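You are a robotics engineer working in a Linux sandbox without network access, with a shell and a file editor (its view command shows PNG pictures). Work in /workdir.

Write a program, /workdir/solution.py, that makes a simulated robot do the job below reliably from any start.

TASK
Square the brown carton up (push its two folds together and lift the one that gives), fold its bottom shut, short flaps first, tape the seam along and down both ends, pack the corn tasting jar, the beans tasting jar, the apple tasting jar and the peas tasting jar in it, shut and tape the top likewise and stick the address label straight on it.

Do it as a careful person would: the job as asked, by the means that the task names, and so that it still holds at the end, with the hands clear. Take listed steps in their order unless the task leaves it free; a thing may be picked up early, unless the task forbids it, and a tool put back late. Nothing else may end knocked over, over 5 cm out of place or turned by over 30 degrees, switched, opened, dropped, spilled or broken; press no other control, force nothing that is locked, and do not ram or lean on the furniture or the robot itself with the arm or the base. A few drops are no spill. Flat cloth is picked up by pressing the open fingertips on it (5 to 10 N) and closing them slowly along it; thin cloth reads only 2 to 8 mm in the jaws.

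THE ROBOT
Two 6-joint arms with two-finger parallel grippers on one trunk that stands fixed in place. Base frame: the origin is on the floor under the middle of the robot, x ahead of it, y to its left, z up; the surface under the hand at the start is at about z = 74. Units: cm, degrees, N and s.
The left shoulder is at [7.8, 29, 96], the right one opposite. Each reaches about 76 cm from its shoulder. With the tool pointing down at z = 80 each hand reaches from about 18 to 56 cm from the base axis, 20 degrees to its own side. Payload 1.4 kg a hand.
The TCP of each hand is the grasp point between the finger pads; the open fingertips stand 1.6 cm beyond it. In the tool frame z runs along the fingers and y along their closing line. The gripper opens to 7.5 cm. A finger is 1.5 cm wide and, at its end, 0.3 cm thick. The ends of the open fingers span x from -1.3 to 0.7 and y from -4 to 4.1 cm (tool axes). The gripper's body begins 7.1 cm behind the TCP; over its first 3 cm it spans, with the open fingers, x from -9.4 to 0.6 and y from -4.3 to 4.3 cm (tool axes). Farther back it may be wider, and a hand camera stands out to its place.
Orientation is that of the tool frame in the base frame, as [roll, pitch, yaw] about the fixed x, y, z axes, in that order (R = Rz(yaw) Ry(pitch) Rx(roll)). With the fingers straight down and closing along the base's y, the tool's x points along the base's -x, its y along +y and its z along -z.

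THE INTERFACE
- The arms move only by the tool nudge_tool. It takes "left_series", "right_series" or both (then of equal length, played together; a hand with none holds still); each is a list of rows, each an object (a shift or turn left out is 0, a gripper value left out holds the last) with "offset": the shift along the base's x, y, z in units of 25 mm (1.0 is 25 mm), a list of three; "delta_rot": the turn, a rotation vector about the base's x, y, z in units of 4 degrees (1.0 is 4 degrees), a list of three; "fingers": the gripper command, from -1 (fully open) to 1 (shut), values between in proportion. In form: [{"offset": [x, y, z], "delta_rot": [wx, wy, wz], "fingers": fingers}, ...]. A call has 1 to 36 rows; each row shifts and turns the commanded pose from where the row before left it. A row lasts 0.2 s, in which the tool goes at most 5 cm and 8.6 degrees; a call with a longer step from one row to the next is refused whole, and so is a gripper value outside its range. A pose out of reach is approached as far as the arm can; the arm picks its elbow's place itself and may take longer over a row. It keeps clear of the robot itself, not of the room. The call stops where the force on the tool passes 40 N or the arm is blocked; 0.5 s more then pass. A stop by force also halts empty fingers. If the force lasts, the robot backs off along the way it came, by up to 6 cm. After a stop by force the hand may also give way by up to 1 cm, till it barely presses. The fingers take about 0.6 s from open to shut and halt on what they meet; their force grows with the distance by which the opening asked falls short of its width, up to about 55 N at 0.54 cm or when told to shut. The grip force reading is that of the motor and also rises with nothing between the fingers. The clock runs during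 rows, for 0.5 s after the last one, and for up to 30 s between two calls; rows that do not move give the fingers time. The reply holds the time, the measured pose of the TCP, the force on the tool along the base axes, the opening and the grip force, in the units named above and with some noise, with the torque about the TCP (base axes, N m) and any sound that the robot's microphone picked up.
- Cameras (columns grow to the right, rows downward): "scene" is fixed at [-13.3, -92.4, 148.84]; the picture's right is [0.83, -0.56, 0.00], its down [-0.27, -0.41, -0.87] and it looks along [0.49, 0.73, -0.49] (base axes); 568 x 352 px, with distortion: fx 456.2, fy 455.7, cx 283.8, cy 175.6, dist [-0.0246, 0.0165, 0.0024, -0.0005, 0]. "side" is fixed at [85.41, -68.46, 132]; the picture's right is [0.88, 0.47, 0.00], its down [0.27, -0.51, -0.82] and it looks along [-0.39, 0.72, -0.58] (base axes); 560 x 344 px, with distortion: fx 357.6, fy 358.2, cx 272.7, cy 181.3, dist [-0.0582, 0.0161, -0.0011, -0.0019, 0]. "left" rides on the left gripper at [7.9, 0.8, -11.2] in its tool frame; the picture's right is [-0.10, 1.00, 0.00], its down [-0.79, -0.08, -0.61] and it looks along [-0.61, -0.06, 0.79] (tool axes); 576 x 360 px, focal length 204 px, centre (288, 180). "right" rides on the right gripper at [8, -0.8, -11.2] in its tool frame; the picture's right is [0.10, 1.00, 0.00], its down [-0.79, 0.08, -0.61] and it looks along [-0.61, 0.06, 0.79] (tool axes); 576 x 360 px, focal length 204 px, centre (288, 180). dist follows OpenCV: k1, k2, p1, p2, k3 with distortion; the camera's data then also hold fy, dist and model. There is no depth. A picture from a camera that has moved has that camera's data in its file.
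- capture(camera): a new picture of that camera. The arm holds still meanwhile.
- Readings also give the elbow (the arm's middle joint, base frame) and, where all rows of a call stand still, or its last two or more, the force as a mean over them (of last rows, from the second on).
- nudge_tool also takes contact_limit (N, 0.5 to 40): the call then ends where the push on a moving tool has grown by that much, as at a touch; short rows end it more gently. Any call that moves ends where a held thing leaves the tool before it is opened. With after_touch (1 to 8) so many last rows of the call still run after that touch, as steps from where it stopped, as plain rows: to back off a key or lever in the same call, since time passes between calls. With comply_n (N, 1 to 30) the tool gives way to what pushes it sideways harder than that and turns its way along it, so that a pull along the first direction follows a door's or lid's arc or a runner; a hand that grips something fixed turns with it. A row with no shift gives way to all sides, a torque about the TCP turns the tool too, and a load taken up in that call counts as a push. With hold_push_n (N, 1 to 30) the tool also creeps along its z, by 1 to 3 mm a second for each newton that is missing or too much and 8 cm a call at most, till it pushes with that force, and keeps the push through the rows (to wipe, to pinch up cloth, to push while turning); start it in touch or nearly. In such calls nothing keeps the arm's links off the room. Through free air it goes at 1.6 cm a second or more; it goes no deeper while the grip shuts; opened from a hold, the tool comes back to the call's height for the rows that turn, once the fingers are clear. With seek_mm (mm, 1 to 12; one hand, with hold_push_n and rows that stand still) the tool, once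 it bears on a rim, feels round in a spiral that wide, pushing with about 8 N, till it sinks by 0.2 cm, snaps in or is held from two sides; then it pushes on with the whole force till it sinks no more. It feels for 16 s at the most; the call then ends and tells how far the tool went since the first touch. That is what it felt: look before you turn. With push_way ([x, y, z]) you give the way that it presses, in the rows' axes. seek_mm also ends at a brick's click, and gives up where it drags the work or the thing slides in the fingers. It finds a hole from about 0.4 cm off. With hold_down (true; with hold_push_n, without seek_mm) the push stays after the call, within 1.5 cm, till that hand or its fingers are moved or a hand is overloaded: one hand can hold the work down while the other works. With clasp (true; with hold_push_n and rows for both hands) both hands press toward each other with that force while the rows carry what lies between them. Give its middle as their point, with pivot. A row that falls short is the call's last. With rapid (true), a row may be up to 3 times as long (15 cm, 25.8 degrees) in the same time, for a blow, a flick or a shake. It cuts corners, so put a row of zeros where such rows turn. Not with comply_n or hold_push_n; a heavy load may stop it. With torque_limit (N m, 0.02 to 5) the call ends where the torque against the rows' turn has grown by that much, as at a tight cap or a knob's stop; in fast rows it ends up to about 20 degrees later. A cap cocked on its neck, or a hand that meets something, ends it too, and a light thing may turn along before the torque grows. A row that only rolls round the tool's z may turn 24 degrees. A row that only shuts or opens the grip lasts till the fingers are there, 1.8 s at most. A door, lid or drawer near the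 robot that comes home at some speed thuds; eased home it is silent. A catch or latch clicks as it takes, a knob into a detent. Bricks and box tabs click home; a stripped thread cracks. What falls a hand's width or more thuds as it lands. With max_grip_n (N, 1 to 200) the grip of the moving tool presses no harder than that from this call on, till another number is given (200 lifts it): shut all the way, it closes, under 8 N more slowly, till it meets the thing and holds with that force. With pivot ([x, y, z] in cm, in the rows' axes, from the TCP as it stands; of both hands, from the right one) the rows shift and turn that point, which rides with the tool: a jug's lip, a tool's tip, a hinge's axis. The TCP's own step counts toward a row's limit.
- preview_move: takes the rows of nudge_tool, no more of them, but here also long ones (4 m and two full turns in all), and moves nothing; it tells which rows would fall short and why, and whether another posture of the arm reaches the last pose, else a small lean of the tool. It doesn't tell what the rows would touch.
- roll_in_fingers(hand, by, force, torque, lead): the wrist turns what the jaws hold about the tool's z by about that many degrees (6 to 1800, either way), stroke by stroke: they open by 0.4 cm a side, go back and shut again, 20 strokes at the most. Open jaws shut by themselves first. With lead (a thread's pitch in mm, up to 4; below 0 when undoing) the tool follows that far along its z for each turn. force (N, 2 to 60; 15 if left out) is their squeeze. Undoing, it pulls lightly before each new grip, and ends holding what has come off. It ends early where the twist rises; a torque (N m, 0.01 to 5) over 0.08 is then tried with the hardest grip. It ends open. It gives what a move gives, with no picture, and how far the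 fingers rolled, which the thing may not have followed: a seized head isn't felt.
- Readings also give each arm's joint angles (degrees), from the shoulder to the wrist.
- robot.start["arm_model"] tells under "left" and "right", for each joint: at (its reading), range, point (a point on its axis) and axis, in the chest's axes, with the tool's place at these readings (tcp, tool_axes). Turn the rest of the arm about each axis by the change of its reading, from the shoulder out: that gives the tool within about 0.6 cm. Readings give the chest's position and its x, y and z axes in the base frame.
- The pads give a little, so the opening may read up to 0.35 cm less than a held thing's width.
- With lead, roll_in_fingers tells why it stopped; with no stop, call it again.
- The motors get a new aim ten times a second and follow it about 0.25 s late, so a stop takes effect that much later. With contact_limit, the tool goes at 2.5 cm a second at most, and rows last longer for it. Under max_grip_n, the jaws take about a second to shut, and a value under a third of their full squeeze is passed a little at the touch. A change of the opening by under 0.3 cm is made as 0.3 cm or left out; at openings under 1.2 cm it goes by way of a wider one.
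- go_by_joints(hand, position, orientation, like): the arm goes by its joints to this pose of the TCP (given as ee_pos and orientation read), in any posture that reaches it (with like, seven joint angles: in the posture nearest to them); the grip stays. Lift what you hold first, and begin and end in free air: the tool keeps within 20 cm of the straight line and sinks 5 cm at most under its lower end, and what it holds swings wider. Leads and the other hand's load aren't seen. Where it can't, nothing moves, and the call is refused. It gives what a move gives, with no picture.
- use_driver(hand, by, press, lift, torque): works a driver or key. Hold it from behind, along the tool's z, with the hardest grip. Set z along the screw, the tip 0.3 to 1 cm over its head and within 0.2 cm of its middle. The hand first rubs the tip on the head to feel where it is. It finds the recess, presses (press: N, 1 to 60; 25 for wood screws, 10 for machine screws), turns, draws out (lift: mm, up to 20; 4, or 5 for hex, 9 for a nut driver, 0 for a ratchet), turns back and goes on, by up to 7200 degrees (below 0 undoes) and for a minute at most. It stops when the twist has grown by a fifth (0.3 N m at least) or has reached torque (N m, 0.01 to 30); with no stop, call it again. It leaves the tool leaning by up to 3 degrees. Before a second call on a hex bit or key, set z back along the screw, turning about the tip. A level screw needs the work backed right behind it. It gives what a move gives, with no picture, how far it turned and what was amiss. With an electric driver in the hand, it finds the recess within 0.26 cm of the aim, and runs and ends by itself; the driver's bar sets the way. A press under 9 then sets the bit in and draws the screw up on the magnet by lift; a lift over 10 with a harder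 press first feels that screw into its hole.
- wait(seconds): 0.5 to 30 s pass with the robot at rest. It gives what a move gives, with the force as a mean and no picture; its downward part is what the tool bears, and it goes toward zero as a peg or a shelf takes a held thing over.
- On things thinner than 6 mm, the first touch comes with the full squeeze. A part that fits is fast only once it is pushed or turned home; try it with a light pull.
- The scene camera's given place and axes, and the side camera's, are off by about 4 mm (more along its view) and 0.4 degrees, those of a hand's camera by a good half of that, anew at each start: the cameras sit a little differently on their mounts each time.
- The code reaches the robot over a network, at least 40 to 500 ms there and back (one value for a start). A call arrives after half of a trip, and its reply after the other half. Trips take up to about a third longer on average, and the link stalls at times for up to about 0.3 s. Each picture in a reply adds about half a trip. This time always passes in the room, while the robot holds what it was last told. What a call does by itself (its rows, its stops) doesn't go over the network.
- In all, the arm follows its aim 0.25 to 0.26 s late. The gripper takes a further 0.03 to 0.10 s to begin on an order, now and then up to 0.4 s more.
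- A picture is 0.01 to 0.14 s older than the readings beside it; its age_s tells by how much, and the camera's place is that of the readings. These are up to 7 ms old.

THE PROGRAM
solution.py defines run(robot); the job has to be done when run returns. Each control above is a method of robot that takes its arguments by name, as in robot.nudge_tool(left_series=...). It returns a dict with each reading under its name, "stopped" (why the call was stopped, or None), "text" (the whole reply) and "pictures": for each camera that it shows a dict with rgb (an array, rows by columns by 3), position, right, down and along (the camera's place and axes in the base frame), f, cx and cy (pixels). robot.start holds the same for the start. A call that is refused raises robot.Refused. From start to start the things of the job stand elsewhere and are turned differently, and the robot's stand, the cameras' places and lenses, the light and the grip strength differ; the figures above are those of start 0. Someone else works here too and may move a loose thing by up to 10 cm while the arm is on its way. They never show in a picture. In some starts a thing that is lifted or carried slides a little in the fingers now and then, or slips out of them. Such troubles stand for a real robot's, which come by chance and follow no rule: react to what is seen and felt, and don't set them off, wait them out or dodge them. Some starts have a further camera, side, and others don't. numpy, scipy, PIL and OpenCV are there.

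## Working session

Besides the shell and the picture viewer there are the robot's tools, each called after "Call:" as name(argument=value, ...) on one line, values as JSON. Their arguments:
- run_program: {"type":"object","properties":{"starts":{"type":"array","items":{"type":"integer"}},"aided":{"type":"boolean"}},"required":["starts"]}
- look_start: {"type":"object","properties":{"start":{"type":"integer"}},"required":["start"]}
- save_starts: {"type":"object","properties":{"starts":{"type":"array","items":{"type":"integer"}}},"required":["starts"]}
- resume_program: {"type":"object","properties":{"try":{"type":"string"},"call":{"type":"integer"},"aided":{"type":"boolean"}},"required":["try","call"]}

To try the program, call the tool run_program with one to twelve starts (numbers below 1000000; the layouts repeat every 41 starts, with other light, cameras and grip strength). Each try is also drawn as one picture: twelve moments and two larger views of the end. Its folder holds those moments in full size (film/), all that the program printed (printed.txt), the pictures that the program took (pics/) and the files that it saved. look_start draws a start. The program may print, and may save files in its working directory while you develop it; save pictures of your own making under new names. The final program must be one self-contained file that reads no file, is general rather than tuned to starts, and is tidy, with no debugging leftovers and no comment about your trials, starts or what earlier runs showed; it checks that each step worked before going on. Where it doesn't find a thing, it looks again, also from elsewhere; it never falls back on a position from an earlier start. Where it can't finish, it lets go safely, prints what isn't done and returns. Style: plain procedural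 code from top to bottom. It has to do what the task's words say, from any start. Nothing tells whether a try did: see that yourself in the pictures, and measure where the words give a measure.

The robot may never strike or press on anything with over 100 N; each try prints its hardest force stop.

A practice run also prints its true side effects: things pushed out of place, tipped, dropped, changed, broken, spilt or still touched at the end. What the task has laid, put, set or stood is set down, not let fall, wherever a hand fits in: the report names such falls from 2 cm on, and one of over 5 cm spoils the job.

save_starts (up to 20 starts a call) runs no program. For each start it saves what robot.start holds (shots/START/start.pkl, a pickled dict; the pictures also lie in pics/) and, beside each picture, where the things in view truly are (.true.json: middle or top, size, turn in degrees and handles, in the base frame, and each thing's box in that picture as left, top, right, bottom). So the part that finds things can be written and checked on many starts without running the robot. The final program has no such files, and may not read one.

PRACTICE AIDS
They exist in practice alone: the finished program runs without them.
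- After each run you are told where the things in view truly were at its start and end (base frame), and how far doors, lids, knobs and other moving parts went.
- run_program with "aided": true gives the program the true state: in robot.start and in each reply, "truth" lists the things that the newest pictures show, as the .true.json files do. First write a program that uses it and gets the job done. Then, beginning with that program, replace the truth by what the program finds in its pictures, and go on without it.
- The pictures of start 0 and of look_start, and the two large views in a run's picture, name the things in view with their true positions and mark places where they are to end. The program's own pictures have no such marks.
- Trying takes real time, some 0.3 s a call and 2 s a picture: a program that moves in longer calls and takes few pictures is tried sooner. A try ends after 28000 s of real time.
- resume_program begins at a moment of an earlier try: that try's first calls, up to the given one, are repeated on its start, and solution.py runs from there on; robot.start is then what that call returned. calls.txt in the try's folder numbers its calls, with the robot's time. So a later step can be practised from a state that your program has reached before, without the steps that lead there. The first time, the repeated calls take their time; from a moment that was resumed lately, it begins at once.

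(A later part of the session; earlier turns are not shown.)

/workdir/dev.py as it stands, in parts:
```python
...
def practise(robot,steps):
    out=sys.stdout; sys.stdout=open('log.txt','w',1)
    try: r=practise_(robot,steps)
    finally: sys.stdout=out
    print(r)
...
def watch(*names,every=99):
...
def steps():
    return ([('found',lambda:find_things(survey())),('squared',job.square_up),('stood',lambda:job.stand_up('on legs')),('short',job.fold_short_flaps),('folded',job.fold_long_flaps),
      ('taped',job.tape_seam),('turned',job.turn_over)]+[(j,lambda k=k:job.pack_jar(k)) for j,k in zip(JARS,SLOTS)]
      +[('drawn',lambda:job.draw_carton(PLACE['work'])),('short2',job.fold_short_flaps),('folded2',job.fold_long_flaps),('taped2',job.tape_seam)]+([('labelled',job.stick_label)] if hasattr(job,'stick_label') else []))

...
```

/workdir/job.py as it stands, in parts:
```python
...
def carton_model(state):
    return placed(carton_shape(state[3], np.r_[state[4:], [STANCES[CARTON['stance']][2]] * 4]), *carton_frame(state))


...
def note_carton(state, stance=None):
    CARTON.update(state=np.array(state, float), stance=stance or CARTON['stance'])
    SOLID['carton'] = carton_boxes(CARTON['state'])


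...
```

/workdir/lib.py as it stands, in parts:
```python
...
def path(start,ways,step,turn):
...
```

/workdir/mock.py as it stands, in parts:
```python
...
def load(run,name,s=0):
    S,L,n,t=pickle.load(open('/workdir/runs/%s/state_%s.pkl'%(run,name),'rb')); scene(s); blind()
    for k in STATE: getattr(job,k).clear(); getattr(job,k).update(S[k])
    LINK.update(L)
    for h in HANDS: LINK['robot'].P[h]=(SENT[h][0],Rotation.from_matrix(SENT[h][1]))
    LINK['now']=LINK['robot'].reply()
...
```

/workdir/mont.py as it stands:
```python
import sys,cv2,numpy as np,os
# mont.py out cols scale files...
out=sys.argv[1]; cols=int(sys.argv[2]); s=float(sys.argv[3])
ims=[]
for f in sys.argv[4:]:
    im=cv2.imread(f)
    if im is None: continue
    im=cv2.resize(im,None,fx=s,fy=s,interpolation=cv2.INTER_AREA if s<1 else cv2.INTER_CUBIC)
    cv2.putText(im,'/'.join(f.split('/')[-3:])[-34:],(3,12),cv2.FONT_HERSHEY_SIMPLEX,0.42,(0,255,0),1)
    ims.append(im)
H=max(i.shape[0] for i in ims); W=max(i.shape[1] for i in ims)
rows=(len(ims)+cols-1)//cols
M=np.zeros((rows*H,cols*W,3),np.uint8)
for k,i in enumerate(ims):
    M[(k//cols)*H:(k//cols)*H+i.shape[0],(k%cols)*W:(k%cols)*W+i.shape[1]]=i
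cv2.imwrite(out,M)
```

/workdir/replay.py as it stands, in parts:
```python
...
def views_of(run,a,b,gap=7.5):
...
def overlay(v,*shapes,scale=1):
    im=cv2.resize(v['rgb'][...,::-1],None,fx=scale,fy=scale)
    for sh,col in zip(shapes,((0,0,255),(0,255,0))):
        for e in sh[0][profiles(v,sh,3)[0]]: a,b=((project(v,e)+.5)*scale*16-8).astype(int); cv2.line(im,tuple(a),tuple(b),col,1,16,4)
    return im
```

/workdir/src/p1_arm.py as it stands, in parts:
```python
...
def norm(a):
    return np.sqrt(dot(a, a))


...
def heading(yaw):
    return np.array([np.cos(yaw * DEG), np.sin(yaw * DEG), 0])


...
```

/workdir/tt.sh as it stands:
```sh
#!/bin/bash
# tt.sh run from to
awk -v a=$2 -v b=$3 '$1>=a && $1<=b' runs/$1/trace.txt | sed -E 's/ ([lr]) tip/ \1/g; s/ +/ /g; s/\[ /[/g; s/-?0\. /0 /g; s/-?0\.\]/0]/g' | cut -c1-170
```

```bash
cd /workdir && cat runs/115*/log.txt
```

```text
choose left ((0, 66, 0), np.float64(1.667261243295989))
r[5.3 0.4 9.7] F[6 1 2] l[-9.6 0.1 5.6] F[-2 0 0] | d0.5 0.5 0.1 r0 0 3 s87 12 -5 4 0
r[3.6 0.5 8.9] F[4 1 5] l[-9.6 0.1 5.5] F[-4 1 0] | d0.4 0.6 0.1 r0 0 4 s86 32 -5 4 0
r[1.8 0.4 7.2] F[4 1 4] l[-9.7 0.  5.5] F[-1 -1 0] | d0.4 0.6 0.1 r0 0 4 s86 60 -5 3 0
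r[1.1 0.5 5.1] F[2 0 3] l[-9.7 0.1 5.4] F[-1 -1 0] | d0.4 0.6 0.1 r0 0 4 s87 85 -5 2 0
r[1.1 0.5 3.9] F[1 -1 3] l[-9.7 0.1 5.4] F[0 -1 1] | d0.4 0.6 0.1 r0 0 4 s87 97 -5 2 0
see 0.45 n177 t291 est 46.7 -22.9 y-26 s87 49 -3 -3 2 | true d0.2 0.3 0.1 r0 0 0 s87 51 -5 2 0
choose left ((0, 66, -9), np.float64(1.0643960476633498))
l[-10.  0.2 10.5] F[-3 3 0] r[6.2 -0.  3.8] F[2 2 0] | d0.1 0.2 0.1 r0 0 2 s87 51 -5 2 0
l[-7.9 0. 10.2] F[-5 1 1] r[6.2 0.1 3.8] F[3 0 -2] | d0.3 -1.1 0.1 r0 0 11 s80 51 -8 16 0
l[-6.1 0.1 9.2] F[-6 0 3] r[6.9 0.2 3.9] F[4 0 -2] | d1.0 -0.9 0.1 r0 0 10 s79 51 -9 29 -2
l[-4.7 -0.  8.5] F[-2 0 7] r[7. 0.2 3.9] F[2 -1 -4] | d1.1 -0.9 0.1 r0 0 10 s80 51 -9 46 -7
l[-5.2 -0.1 7.7] F[0 -1 12] r[7.1 0. 3.9] F[7 1 -1] | d1.1 -1.0 0.1 r0 0 9 s81 51 -8 53 -8
== short n196 t318
```

```bash
cd /workdir && ./tt.sh 114_start44 86 110; ls runs/114_start44/film; ls runs/114_start44/pics | grep png | tail -10 | tr '\n' ' '
```

```text
87 travel r[25.8 -17.7 91. ] d[-0.1 0.1 -0.1] F[0 1 0] T[-0.1 0 0 ] w7.5
91 travel r[25.8 -17.7 91. ] d[0 0 -0.1] F[1 0 0] T[0 0 0] w7.5
92 stand_up r[31.9 -19.4 87.6] d[0 0.1 -0.1] F[1 1 1] T[0 0 0] w7.5
93 set_jaws r[32. -19.4 87.9] d[0.1 0.1 0.1] F[-1 1 0] T[0 -0.1 0 ] w2.2
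94 stand_up r[33.4 -19.1 89.8] d[0 0.1 -0.2] F[0 0 -1] T[0 -0.1 0 ] w2.2
95 set_jaws r[33.7 -19.2 90.5] d[0.3 0.1 0.5] F[1 2 1] T[0.1 -0.2 -0.1] w0.3
96 stand_up r[46.8 -14.5 97.4] d[1.2 0.2 2.1] F[-3 1 21] T[2. 0.5 0.1] w0.3
97 travel r[47.5 -4.8 95.1] d[0.8 1.3 1.1] F[-1 3 8] T[0.4 0.4 -0.1] w0.3
98 stand_up r[48. -5.3 94.3] d[1.2 0.9 2.2] F[-4 3 17] T[0.2 0.6 -0.2] w0.3
99 set_jaws r[46.9 -6.1 92.3] d[0.2 0.1 0.2] F[-1 -1 1] T[0 0 0] w4.0
100 stand_up r[44.1 -4.7 97.2] d[0 0.1 -0.3] F[1 0 -2] T[0 0 0] w4.0
101 travel r[38.3 -21.7 93.4] d[-0.2 0.1 0 ] F[0 0 0] T[0 0 0] w7.5
105 travel r[37.8 -22.8 97.8] d[-0.2 0.2 -0.1] F[-2 -1 -1] T[0 0 0] w7.5
107 travel r[34. -12.9 100.2] d[-0.1 0 -0.1] F[1 0 1] T[0 0 0] w7.5
00_0s.png
01_21s.png
02_37s.png
03_48s.png
04_70s.png
05_85s.png
06_97s.png
07_113s.png
08_151s.png
09_165s.png
10_192s.png
11_211s.png
109_side.png 123_right.png 124_scene.png 125_side.png 127_right.png 130_right.png 131_left.png 132_right.png 133_scene.png 134_side.png 
```

```bash
cd /workdir && grep -E "^(9[0-9]|10[01]) " runs/114_start44/calls.txt | tr '\n' ';'; python3 mont.py tmp/a.png 2 1.3 runs/114_start44/film/{09,10}*.png runs/114_start44/pics/{109_side,125_side}.png
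```

```text
90 165.2 s capture;91 166.6 s nudge_tool;92 168.4 s nudge_tool;93 170.2 s nudge_tool;94 171.5 s nudge_tool;95 174.7 s nudge_tool;96 178.7 s nudge_tool;97 181.4 s nudge_tool;98 183.0 s nudge_tool;99 184.4 s nudge_tool;100 186.1 s nudge_tool;101 191.0 s nudge_tool;
```

View /workdir/tmp/a.png

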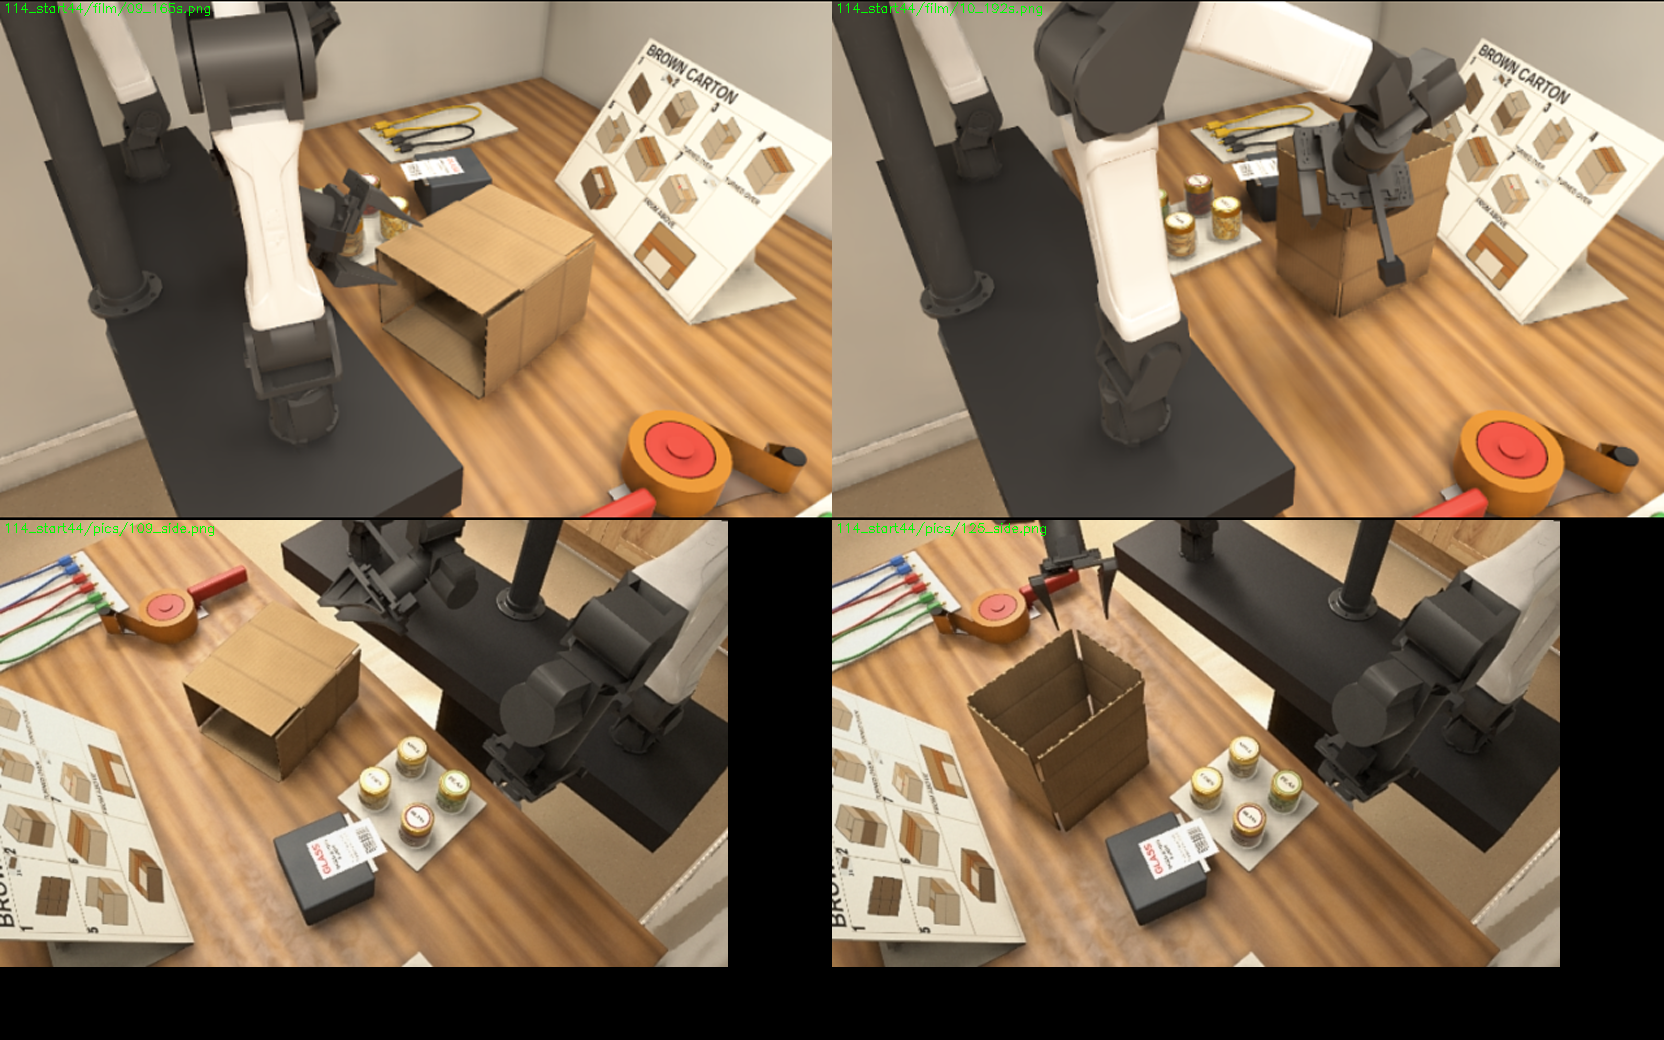

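```bash
cd /workdir && cat > solution.py <<'E'
import sys; sys.path.insert(0,'/workdir')
from dev import *
def run(robot):
    c0=job.choose
    def ch(*a,**k):
        r=c0(*a,**k); print('choose',a[0],r); return r
    job.choose=ch
    watch('stand_up',every=1)
    job.draw_carton=lambda g:0
    practise(robot,steps()[:3])
E
```

```text
(no output)
```

Call:
resume_program(try="114_start44", call=86, aided=true)

```text
start 44: the program ran to its end; ended at 223 s after 61 calls; force stops 0; side effects: none; picture: runs/116_start44/film.png
truly, at the start (base frame, cm): brown carton middle [34.7, -16.3, 74.2], turned -67.0 degrees; corn tasting jar middle [38.3, 6.5, 77.9], turned 91.0 degrees; brown carton inside top [31.0, -17.9, 81.1], turned -67.0 degrees; beans tasting jar middle [38.1, 15.5, 77.9], turned 91.0 degrees; apple tasting jar middle [29.7, 6.4, 77.9], turned 91.0 degrees; peas tasting jar middle [29.5, 15.4, 77.9], turned 91.0 degrees; address label middle [49.4, 12.1, 81.5], turned -108.0 degrees; brown carton left wall middle [33.6, -13.8, 74.8], turned to 2.0 degrees (shut 90.0, open 0.0); brown carton left bottom flap middle [26.6, -16.7, 74.8], turned to 0.0 degrees (shut 90.0, open 0.0); brown carton front bottom flap middle [27.3, -19.4, 74.2], turned to 0.0 degrees (shut 90.0, open 0.0); brown carton left top flap middle [40.7, -10.9, 74.8], turned to 0.0 degrees (shut 90.0, open 0.0); brown carton front top flap middle [42.1, -13.3, 74.2], turned to 0.0 degrees (shut 90.0, open 0.0); tasting jar board middle [33.9, 10.9, 74.4], turned 91.0 degrees; brown carton back wall middle [39.9, -28.8, 75.0], turned to 178.0 degrees (shut 90.0, open 0.0); brown carton back bottom flap middle [32.5, -31.9, 75.0], turned to 0.0 degrees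 (shut 90.0, open 0.0); brown carton back top flap middle [47.3, -25.7, 75.0], turned to 0.0 degrees (shut 90.0, open 0.0)
truly, at the end (base frame, cm): brown carton middle [53.3, -19.0, 85.4], turned 6.0 degrees; corn tasting jar middle [38.3, 6.5, 77.9], turned 91.0 degrees; brown carton inside top [52.5, -12.1, 89.4], turned 6.0 degrees; beans tasting jar middle [38.1, 15.5, 77.9], turned 91.0 degrees; apple tasting jar middle [29.7, 6.4, 77.9], turned 91.0 degrees; peas tasting jar middle [29.5, 15.4, 77.9], turned 91.0 degrees; address label middle [49.4, 12.1, 81.5], turned -108.0 degrees; brown carton left bottom flap middle [42.4, -13.3, 93.0], turned to -1.3 degrees (shut 90.0, open 0.0); brown carton left wall middle [42.5, -13.3, 85.4], turned to 93.4 degrees (shut 90.0, open 0.0); brown carton back bottom flap middle [50.8, -4.9, 93.4], turned to -8.2 degrees (shut 90.0, open 0.0); brown carton front bottom flap middle [53.3, -19.0, 93.4], turned to 0.0 degrees (shut 90.0, open 0.0); brown carton back wall middle [50.9, -5.4, 85.4], turned to 86.6 degrees (shut 90.0, open 0.0); brown carton left top flap middle [42.5, -13.3, 77.8], turned to 0.6 degrees (shut 90.0, open 0.0); tasting jar board middle [33.9, 10.9, 74.4], turned 91.0 degrees; brown carton right bottom flap middle [61.7, -11.1, 93.0], turned to -0.0 degrees (shut 90.0, open 0.0); brown carton back top flap middle [50.9, -5.3, 77.4], turned to -0.5 degrees (shut 90.0, open 0.0)
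truly, parts that move: brown carton left wall turns from 90 (shut) to 0 (open) degrees: 2 at the start, 2 to 135 on the way, 93.4 at the end; brown carton left bottom flap turns from 90 (shut) to 0 (open) degrees: 0 at the start, -2 to 0 on the way, -1.3 at the end; brown carton front bottom flap turns from 90 (shut) to 0 (open) degrees: 0 at the start, 0 to 0 on the way, 0 at the end; brown carton left top flap turns from 90 (shut) to 0 (open) degrees: 0 at the start, 0 to 5.6 on the way, 0.6 at the end; brown carton front top flap turns from 90 (shut) to 0 (open) degrees: 0 at the start, 0 to 1.3 on the way, 1.3 at the end; brown carton back wall turns from 90 (shut) to 0 (open) degrees: 178 at the start, 45 to 178 on the way, 86.6 at the end; brown carton back bottom flap turns from 90 (shut) to 0 (open) degrees: 0 at the start, -22.2 to 0 on the way, -8.2 at the end; brown carton back top flap turns from 90 (shut) to 0 (open) degrees: 0 at the start, -0.6 to 0 on the way, -0.5 at the end
FAILED stood n143 RuntimeError('the carton is not as it should be') stand_up:1314 see_carton:1048
```

```bash
cd /workdir && cat runs/116*/log.txt; ./tt.sh 116_start44 90 150
```

```text
choose right ((-24, 1, 0, 35, 0.4), np.float64(1.4739014834242938))
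see 0.49 n90 t164 est 38.1 -17.8 y-77 s92 2 1 0 -2 | true d0.2 -0.3 0.0 r0 0 0 s92 0 0 0 0
choose right ((-24, 1, 0, 35, 0.4), np.float64(1.3882017023895317))
r[0.4 6.7 6.4] F[-1 1 1] | d0.4 0.0 -0.2 r0 0 -1 s91 0 0 0 0
  STOP 97 stopped in row 3 (right hand): the held thing left the tool; the commanded pose 
r[0.4 8.9 4.9] F[1 -1 1] | d0.5 1.3 -1.8 r-1 8 -4 s88 0 -2 0 0
r[-0.5 15.4 0. ] F[1 -2 1] | d-0.5 5.6 -4.3 r-6 21 -2 s87 0 -13 0 0
r[-0.7 16.2 -2.7] F[1 -1 1] | d-0.7 5.7 -4.4 r-9 35 -2 s87 0 -13 0 0
r[-1.1 16.5 -5.9] F[2 1 0] | d-1.0 5.8 -5.6 r-10 45 -4 s89 0 -13 0 0
r[-1.3 16.4 -9.5] F[0 20 1] | d-1.1 6.0 -7.5 r-13 54 -4 s90 0 -13 0 0
r[0.3 9.8 9.7] F[-10  1 32] | d4.1 6.4 1.3 r16 -15 0 s119 0 -11 -2 0
r[-2.7 6.9 11.9] F[0 0 0] | d8.1 4.5 0.1 r0 0 37 s93 0 -8 -1 0
choose right ((40, 30, 0), np.float64(2.24603204050749))
choose right ((0, 42, 0), np.float64(3.9260921437748806))
choose right ((20, 55, 0), np.float64(3.306765939159695))
see 0.26 n143 t217 est 42.9 -12.0 y-30 s92 2 1 0 -2 | true d9.3 -0.2 0.1 r0 0 37 s93 0 -8 -1 0
FAILED stood n143 RuntimeError('the carton is not as it should be') stand_up:1314 see_carton:1048
== failed n143 t217
end n147 t217 est 42.9 -12.0 y-30 s92 2 1 0 -2 | true d9.3 -0.2 0.1 r0 0 37 s93 0 -8 -1 0
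91 travel r[25.7 -17.7 91. ] d[-0.1 0 -0.2] F[0 -2 0] T[0 0 0] w7.5
92 stand_up r[31.9 -19.5 87.8] d[0 0 0] F[-1 1 1] T[0 0 0] w7.5
96 set_jaws r[32. -19.5 87.9] d[0.1 0 0.1] F[0 -2 0] T[0 -0.1 0 ] w2.2
98 stand_up r[33.4 -19.2 90 ] d[0 0 0] F[-1 -1 -1] T[0 0 -0.1] w2.2
98 stand_up r[33.4 -19.2 90 ] d[0 0 0] F[-1 -1 -1] T[0 0 -0.1] w2.2
103 set_jaws r[33.7 -19.2 90.7] d[0.3 0 0.7] F[0 1 0] T[0.1 -0.3 -0.1] w0.3
104 stand_up r[37.9 -17.3 96.5] d[-0.1 0 -0.1] F[-1 -1 -2] T[0 0 0] w0.3
109 stand_up r[40.6 -16.6 97.3] d[0 -0.1 -0.2] F[-1 -1 -1] T[-0.1 0 0 ] w0.3
114 stand_up r[43.6 -15.4 97.6] d[0.4 0.1 0.5] F[0 -2 1] T[0.2 -0.1 0 ] w0.3
119 stand_up r[47.1 -14.5 97.5] d[1.4 0.2 2.2] F[-1 0 20] T[1.8 0.4 0 ] w0.3
124 travel r[48. -4.3 95.9] d[1.2 1.8 1.9] F[-1 6 17] T[0.7 1. -0.2] w0.3
125 stand_up r[48. -3.7 95. ] d[1.3 2.4 2.9] F[-8 5 32] T[0.8 2.3 -0.4] w0.3
130 set_jaws r[46.7 -5.8 92.2] d[0.1 0.4 0.2] F[0 1 1] T[0 0 0] w4.0
131 stand_up r[44. -4.7 97.2] d[-0.1 0 -0.2] F[0 0 0] T[0 0 0] w4.0
136 travel r[38.5 -21.9 93.4] d[0 -0.1 0 ] F[-2 0 -1] T[0 0 0] w7.5
140 travel r[38. -22.9 97.8] d[0 0.1 -0.1] F[-2 0 -1] T[0 0 0] w7.5
142 travel r[34. -12.8 100.3] d[0 0.1 0 ] F[-2 0 0] T[0 0 0] w7.5
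```

```bash
cd /workdir && cat tmp/t6.py tmp/t9.py tmp/t10.py; cat src/p9_pack.py src/pa_label.py
```

```text
import sys; sys.path.insert(0,'/workdir')
from mock import *
blind(); L=verbose(); job.seam_is_taped=lambda:True
def bad(): return [l for l in dict.fromkeys(L) if l[0]=='!' and 'r sp2' not in l or l[0]!='!' and float(re.split('[):]',l)[-1])<0.3]
for s in map(int,sys.argv[1:]):
  o=[]
  for st in ('on legs','upright'):
    scene(s); del SOLID['flat carton']; PLACE['work']=work_place(); note_carton(np.r_[work_place(),90,87,52,87,52],st); L.clear(); LINK['robot'].stop=1.9
    if st=='upright':
        for j in JARS: del SOLID[j]
    e=attempt(tape_seam); o+=[st[:2],'%d'%polar(CARTON['state'][:3])[1],*bad(),e]
    if st=='on legs': L.clear(); e=attempt(turn_over); o+=['T',*bad(),e]
  print(s,*o)
import sys; sys.path.insert(0,'/workdir')
from mock import *
blind(); L=verbose(); job.fit=lambda *a:(0,1)
RL=[]; sd=job.set_jar_down
def sjd(h,d,g):
    if h=="left": hh=HELD.pop(h); RL.append("%d,%d:%.1f"%(*d.p[:2],min(room(h,[[shifted(d,gap=7.5)]],solids("table"))[0],jar_rooms("right","x",[d.p],0).max()))); HELD[h]=hh
    sd(h,d,g)
job.set_jar_down=sjd
for s in map(int,sys.argv[1:]):
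    scene(s); del SOLID['flat carton']; PLACE['work']=work_place(); note_carton(np.r_[standing_place('upright'),90,0,0,0,0],'upright'); LINK['robot'].stop=5.1
    o=[]; t=time.time()
    for j in JARS:
        L.clear(); e=attempt(lambda:pack_jar(SLOTS[JARS.index(j)])); l=[x for x in L if x[0]=='!' or 0]
        o.append('%s %s %s%s'%(''.join(j[0] for j in JARS if j not in PLACE),RL.pop() if RL else '',[x.replace('array','')[:44] for x in dict.fromkeys(l)],e))
        if e: break
    L.clear(); e=attempt(lambda:draw_carton(PLACE['work']))
    print(s,'%.0fs'%(time.time()-t),*o,L[:1],e)
import sys; sys.path.insert(0,'/workdir')
from mock import *
blind(); L=verbose(); job.see_label=lambda v,m,y,*a:(level(m,y),1)
for s in map(int,sys.argv[1:]):
    scene(s); del SOLID['flat carton']; PLACE['work']=work_place()
    for j in JARS: del SOLID[j]
    note_carton(np.r_[40,0,0,[90]*5],'upright'); note_carton(np.r_[taping_place(),[90]*5]); t=time.time(); g=label_grips(); t=time.time()-t
    r=room('left',[peeling_ways(*g[0])],solids('label'),near=[SOLID['label']])[0],room('left',[laying_ways(label_spot(),*g[1])],solids('carton'),near=[SOLID['carton']])[0]
    job.label_grips=lambda:g; L.clear(); e=attempt(stick_label)
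    print(s,CARTON['state'][:3].round().astype(int),PLACE['label'].round().astype(int),*g,'%.1f %.1f'%r,*[x for x in dict.fromkeys(L) if x[0]=='!' or float(x.split(')')[-1])<0.7],L[1:2],e)
# ---------------------------------------------------------------- packing

SLOTS = ((3.8, 3.2), (-3.8, 3.2), (3.8, -3.2), (-3.8, -3.2))
JAR_GRIP = 79.8
JAR_TURNS = np.arange(-90, 91, 15)


def jar_ways(hand, place, turn, lean):
    """The hand above and at a jar that stands at this place."""
    ahead = bearing(place - SHOULDER[hand])
    R = tool(ahead + turn, lean)
    at = way(footing(place) + JAR_GRIP * Z + 0.3 * level(R[:, 0], 0), R, WIDE)
    return [way(at.p + 7.5 * Z, spin(heading(ahead + 90), -7) @ R, WIDE), shifted(at, 2.5 * Z), at]


def jar_rooms(hand, jar, places, lean):
    """For each place and each turn of the hand, the room that it has at the jar."""
    plans = [jar_ways(hand, place, turn, lean) for place in places for turn in JAR_TURNS]
    rooms = room(hand, plans, solids('table', jar), other=[way_at(OTHER[hand], PARK[OTHER[hand]], WIDE)])
    return np.minimum(rooms, 2).reshape(len(places), -1) - np.abs(JAR_TURNS) / 300 - lean / 80


def jar_grip(hand, jar, place, lean):
    return jar_ways(hand, place, JAR_TURNS[jar_rooms(hand, jar, [place], lean).argmax()], lean)


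def take_jar(hand, jar, lean):
    for _ in range(3):
        *above, at = approach(hand, lambda: jar_grip(hand, jar, PLACE[jar], lean), lambda: look_again(jar, hand))
        go(hand, above[1], at, step=1.2)
        if 4.3 < set_jaws(hand, 0, 5, max_grip_n=200) < 5.7:
            foot = footing(PLACE[jar])
            hold(hand, at, 1.5, foot + 77.9 * Z, [foot + 77.2 * Z], 2.7)
            del SOLID[jar]
            go(hand, *[shifted(w, gap=0) for w in above[::-1]], step=1.5)
            return
        set_jaws(hand, WIDE)
        go(hand, *above[::-1])
    need(False, 'the %s jar is not gripped' % jar)


def over_foot(hand, foot, R):
    """The waypoint, turned so, at which the held jar stands on this footing."""
    return way(foot + 77.9 * Z - R @ HELD[hand]['middle'], R, 0)


def set_jar_down(hand, down, gap):
    go(hand, shifted(down, 1.5 * Z), step=1.2)
    go(hand, down, way(down.p, down.R, 0, -3.5 * Z), step=0.3)
    del HELD[hand]
    AIM[hand] = down
    set_jaws(hand, gap)


def relay_plan(jar):
    """The room that there is, where the left hand passes the jar on (None: it need not), and how it leans."""
    direct = jar_rooms('right', jar, [PLACE[jar]], 0).max()
    if direct > 0.7:
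        return direct, None, 0
    spots = np.array(list(product(range(21, 48, 2), range(-18, 18, 2), [TABLE + 2])))
    off_board = distance(spots, [box(level(PLACE['board'], TABLE), (9, 8.5, 20), spin(Z, PLACE['board'][2]))])
    spots = spots[(on_table(spots) > 4) & (np.abs(off_board) > 3.2) & (distance(spots, solids('table', 'board', jar)) > 4)]
    spots = spots[(norm(spots - SHOULDER['right']) < 53) & (norm(spots - SHOULDER['left']) < 58)]
    spots = [PLACE[jar], *spots[::1 + len(spots) // 40]]
    right, plans = jar_rooms('right', jar, spots, 0).max(1), [(direct, None, 0)]
    for lean in (0, 12, 24, 36):
        left = jar_rooms('left', jar, spots, lean).max(1)
        plans += [(min(left[0], left[k], right[k]), spots[k], lean) for k in range(1, len(spots))]
    return max(plans, key=lambda plan: plan[0])


def relay_jar(jar, spot, lean):
    park('right')
    take_jar('left', jar, lean)
    *above, at = jar_grip('left', jar, spot, lean)
    travel('left', shifted(above[0], gap=0), step=3)
    set_jar_down('left', over_foot('left', footing(spot), at.R), WIDE)
    note(jar, spot)
    go('left', *above[::-1], step=1.5)
    park('left')


def slot_ways(slot):
    """The right hand's way in over the flaps and down with the jar, its camera over the nearer long flap."""
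    def plan(ahead, lean):
        entry = level(origin + ahead * axes[:, 0], 97.3)
        return [way(entry, spin(across, -lean) @ R, 0), way(entry - 6 * Z, spin(across, -lean / 3) @ R, 0),
                shifted(down, 7.3 * Z), down]

    origin, axes = carton_frame()
    R, across = tool(CARTON['state'][2] - 90 * np.sign(slot[1])), heading(bearing(origin - SHOULDER['right']) + 90)
    down = over_foot('right', level(origin + axes @ level(slot, 0), -0.1), R)
    return plan(*choose('right', plan, product((-3.5, -2), (0, 6, 12, 18)), others(), lambda ahead, lean: lean / 30)[0])


def pack_jar(slot):
    """Packs the next jar, or first one that stands in its way."""
    plans = []
    for jar in JARS:
        if jar in PLACE and not (plans and plans[-1][0] > 0.6):
            plans.append(relay_plan(jar) + (jar,))
    _, spot, lean, jar = max(plans, key=lambda plan: plan[0])
    if spot is not None:
        relay_jar(jar, spot, lean)
    take_jar('right', jar, 0)
    *above, down = approach('right', lambda: slot_ways(slot), see_from_here)
    go('right', *above, step=1.2, turn=4)
    set_jar_down('right', down, 6.1)
    del PLACE[jar]
    go('right', *[shifted(w, gap=6.1) for w in above[::-1]], step=1.5, turn=4)
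    views = [look('right')] + fixed_views()
    see_carton('right', 0.7, 6, views)
    origin, axes = carton_frame()
    _, score = fit(views[:1], lambda x: placed(KINDS['jar'].shape, level(origin + axes @ level(x, 0), 0), axes), slot, [0.6, 0.6])
    need(score > 0.2, 'the %s jar is not seen standing in the carton' % jar)
# ---------------------------------------------------------------- labelling

LABEL = block((0, 0, 0), (5, 3, 0.01))
DROOP = 8       # by so much a pinched label hangs below the line of the fingers


def label_spot():
    """Where the label belongs, as (x, y, yaw): on the left half of the top, along the seam."""
    return CARTON['state'][:3] + 3.3 * heading(CARTON['state'][2] + 90)


def label_way(tip, yaw, tilt, skew, roll, gap=0):
    """The left hand with its fingertips above and below the near end of a label that slopes down by tilt."""
    R = spin(Z, yaw) @ spin(Y, tilt) @ tool(skew, 90, roll)
    return way(tip - R @ [-0.3, 0, 1.6], R, gap)


def peeling_ways(*grip):
    yaw = PLACE['label'][2]
    at = label_way(level(PLACE['label'], 81.7) - 3.4 * heading(yaw), yaw, *grip, 4)
    lifted = [shifted(at, up * Z - back * heading(yaw), 0) for back, up in ((2, 2), (4, 6), (4, 11))]
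    return [shifted(at, -5 * at.R[:, 2]), at] + lifted


def laying_ways(place, tilt, *grip):
    """The way from above the place, down about the label's far edge till it lies there, and out from under it."""
    ex, far_edge = heading(place[2]), level(place, carton_top()[2]) + 5 * heading(place[2])
    laid = [label_way(far_edge + 8.35 * (np.sin(slope) * Z - np.cos(slope) * ex), place[2], tilt, *grip)
            for slope in np.linspace(tilt + DROOP, 6, 4) * DEG]
    clear = [shifted(laid[-1], up * Z - back * ex, 1.3) for back, up in ((0, 0.4), (3.5, 0.6), (5, 5))]
    return [label_way(far_edge - 8.35 * ex + 9 * Z, place[2], tilt - 20, *grip), shifted(laid[0], 1.5 * Z)] + laid + clear


def label_grips():
    """How the left hand is to be held (tilt, skew, roll) at the feeder and over the carton."""
    found = []
    for grip in product(range(-60, 31, 15), (90, -90)):
        peel, peel_room = choose('left', peeling_ways, [(tilt, *grip) for tilt in range(15, 61, 5)], solids('label'),
                                 lambda tilt, *_: tilt / 60, near=[SOLID['label']])
        lay, lay_room = choose('left', lambda *grip: laying_ways(label_spot(), *grip),
                               [(tilt, *grip) for tilt in range(20, 41, 5)], solids('carton'),
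                               lambda tilt, *_: tilt / 60, near=[SOLID['carton']])
        found.append((min(peel_room, lay_room, 1) - abs(grip[0]) / 100 - peel[0] / 200, peel, lay))
    return max(found)[1:]


def see_label(views, middle, yaw, slope, loose):
    """Where (x, y, yaw) the label is that should be there and slope so, and how well it is seen."""
    def model(x):
        return placed(LABEL, x[:3], spin(Z, x[3]) @ spin(Y, x[4]))

    x, score = fit(views, model, np.r_[middle, yaw, slope], [0.5, 0.5, 0.3 * loose, 4, 3 * loose])
    return level(x, x[3]), score


def fetch_label():
    """Peels the label off and holds it over the carton; returns the ways that lay it there."""
    for _ in range(3):
        _, at, *lifted = approach('left', lambda: peeling_ways(*label_grips()[0]), lambda: look_again('label', 'left'))
        peel, grip = label_grips()
        go('left', at, step=1)
        set_jaws('left', 0, 5, max_grip_n=200)
        go('left', *lifted, step=0.6)
        free_end = spin(Z, PLACE['label'][2]) @ spin(Y, peel[0] + DROOP) @ (7.5 * X)
        hold('left', at, 0, at.p, [at.p + free_end], 2.7)
        aimed, slope = label_spot(), grip[0] - 20 + DROOP
        travel('left', laying_ways(aimed, *grip)[0], step=3)
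        middle = AIM['left'].p + AIM['left'].R @ [-0.3, 0, 1.6] + spin(Z, aimed[2]) @ spin(Y, slope) @ (3.4 * X)
        del HELD['left']
        SOLID['held label'] = [box(middle, [5, 3, 2], spin(Z, aimed[2]))]
        views = [glance('right', middle, 24, turn) for turn in (0, 50)] + fixed_views()
        del SOLID['held label']
        seen, score = see_label(views, middle, aimed[2], slope, 1)
        if score > 0.3:
            see_carton(None, 0.7, 1, views)
            return laying_ways(label_spot() - seen + level(middle, aimed[2]), *grip)[1:]
    need(False, 'the label is not gripped')


def rubbing_ways(start, end, gap, turns):
    """The right hand's way down on the label, along it and up."""
    def plan(turn, lean):
        R = tool(place[2] + turn, lean)
        spots = [level(place, carton_top()[2]) + along * heading(place[2]) for along in (start, end)]
        first, last = (way(spot - R @ [0.6, 0, 1.6], R, gap, -9 * Z, spot) for spot in spots)
        return [shifted(first, 4 * Z), shifted(first, 0.7 * Z), first, last, shifted(last, 0.7 * Z), shifted(last, 4 * Z)]

    place = label_spot()
    return plan(*choose('right', plan, product(turns, range(15, 56, 5)), others(),
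                        lambda turn, lean: (abs(turn) + abs(lean - 50)) / 100, near=[SOLID['carton']], other=[AIM['left']])[0])


def stick_label():
    *laid, opened, out, clear = fetch_label()
    go('left', *laid, step=0.4)
    above, *pressed, _, _ = rubbing_ways(3, 2, 2.5, range(0, 106, 15))
    travel('right', above)
    go('right', *pressed, step=0.6)
    go('left', opened, opened, opened, out, step=0.4)
    go('left', clear, step=1)
    go('right', shifted(pressed[-1], 0.7 * Z), above, step=1)
    park('left')
    for gap, start, end in ((3.6, 2, -4.4), (3.6, 4.4, -1), (1.2, 4.4, -4.4)):
        ways = rubbing_ways(start, end, gap, (0, 15))
        travel('right', ways[0])
        go('right', *ways[1:], step=0.5)
    views = [glance('right', carton_top(), 24)] + fixed_views()
    see_carton('right', 0.7, 1, views)
    aimed = label_spot()
    seen, score = see_label(views, level(aimed, carton_top()[2]), aimed[2], 0, 0)
    need(score > 0.3 and (np.abs(seen - aimed) < [1.5, 1.5, 6]).all(), 'the label does not lie straight on the carton')
```

```bash
cd /workdir && cat > tmp/q.py <<'E'
from replay import *
def trial(run,st,a,b,before,true,stance):
    load(run,st,0); note_carton(before,stance); v=views_of(run,a,b); before=np.array(before,float); true=np.array(true,float)
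    sp=np.r_[.7,.7,3,3,[4]*4]; print(run,[x['camera'] for x in v],'true',*fit(v,carton_model,true,sp/3))
    for name,S,sc in (('a',np.r_[2,2,10,3,[2]*4],(1,.3)),('b',np.r_[2,2,10,0,[0]*4],(1,.3)),('c',np.r_[2,2,10,0,[0]*4],(1,)),('d',np.r_[1.2,1.2,6,0,[0]*4],(1,))):
      out=[]; t=time.time()
      for r,dy in ((0.5,4),(2,5),(3,12),(4.5,12),(3,22)):
        ok=0
        for k in range(8):
            s=before.copy(); s[:3]=true[:3]+r*heading(45*k)+dy*(-1)**k*Z
            x,score=fit(v,carton_model,s,S,sc); x,score=fit(v,carton_model,x,sp); ok+=norm(x[:2]-true[:2])<.8 and abs(x[2]-true[2])<2
        out.append(int(ok))
      print(name,out,'%.2f'%((time.time()-t)/40))
    return v
trial('114_start44','failed',102,104,[42.9,-12,-30,91,2,1,0,-3],[50.2,-12.3,3,93,0,-8,-1,0],'on legs')
v=trial('114_start75','failed',214,217,[47.5,-16.8,0,87,86,52,88,53],[47.9,-16.5,-4,89,87,51,87,51],'on legs')
cv2.imwrite('tmp/a.png',np.vstack([np.hstack([cv2.resize(overlay(x,carton_model(np.array([47.6,-16.4,-4,89,87,51,87,51.]))),(640,400)) for x in v[k:k+2]]) for k in (0,2)]))
E
./py tmp/q.py
```

```text
114_start44 ['right', 'scene', 'side'] true [ 49.99 -11.89   3.18  93.13  -1.19  -8.06  -1.76  -0.06] 0.4914408878576165
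a [8, 8, 8, 8, 6] 0.43
b [8, 8, 8, 8, 6] 0.42
c [8, 8, 8, 8, 6] 0.34
d [8, 8, 8, 5, 4] 0.33
114_start75 ['left', 'right', 'scene', 'side'] true [ 47.6  -16.53  -3.66  89.36  86.83  52.26  87.26  51.85] 0.3294768025885724
a [4, 3, 3, 1, 0] 0.30
b [0, 1, 4, 2, 3] 0.27
c [3, 3, 2, 2, 0] 0.23
d [4, 3, 2, 1, 0] 0.23
```

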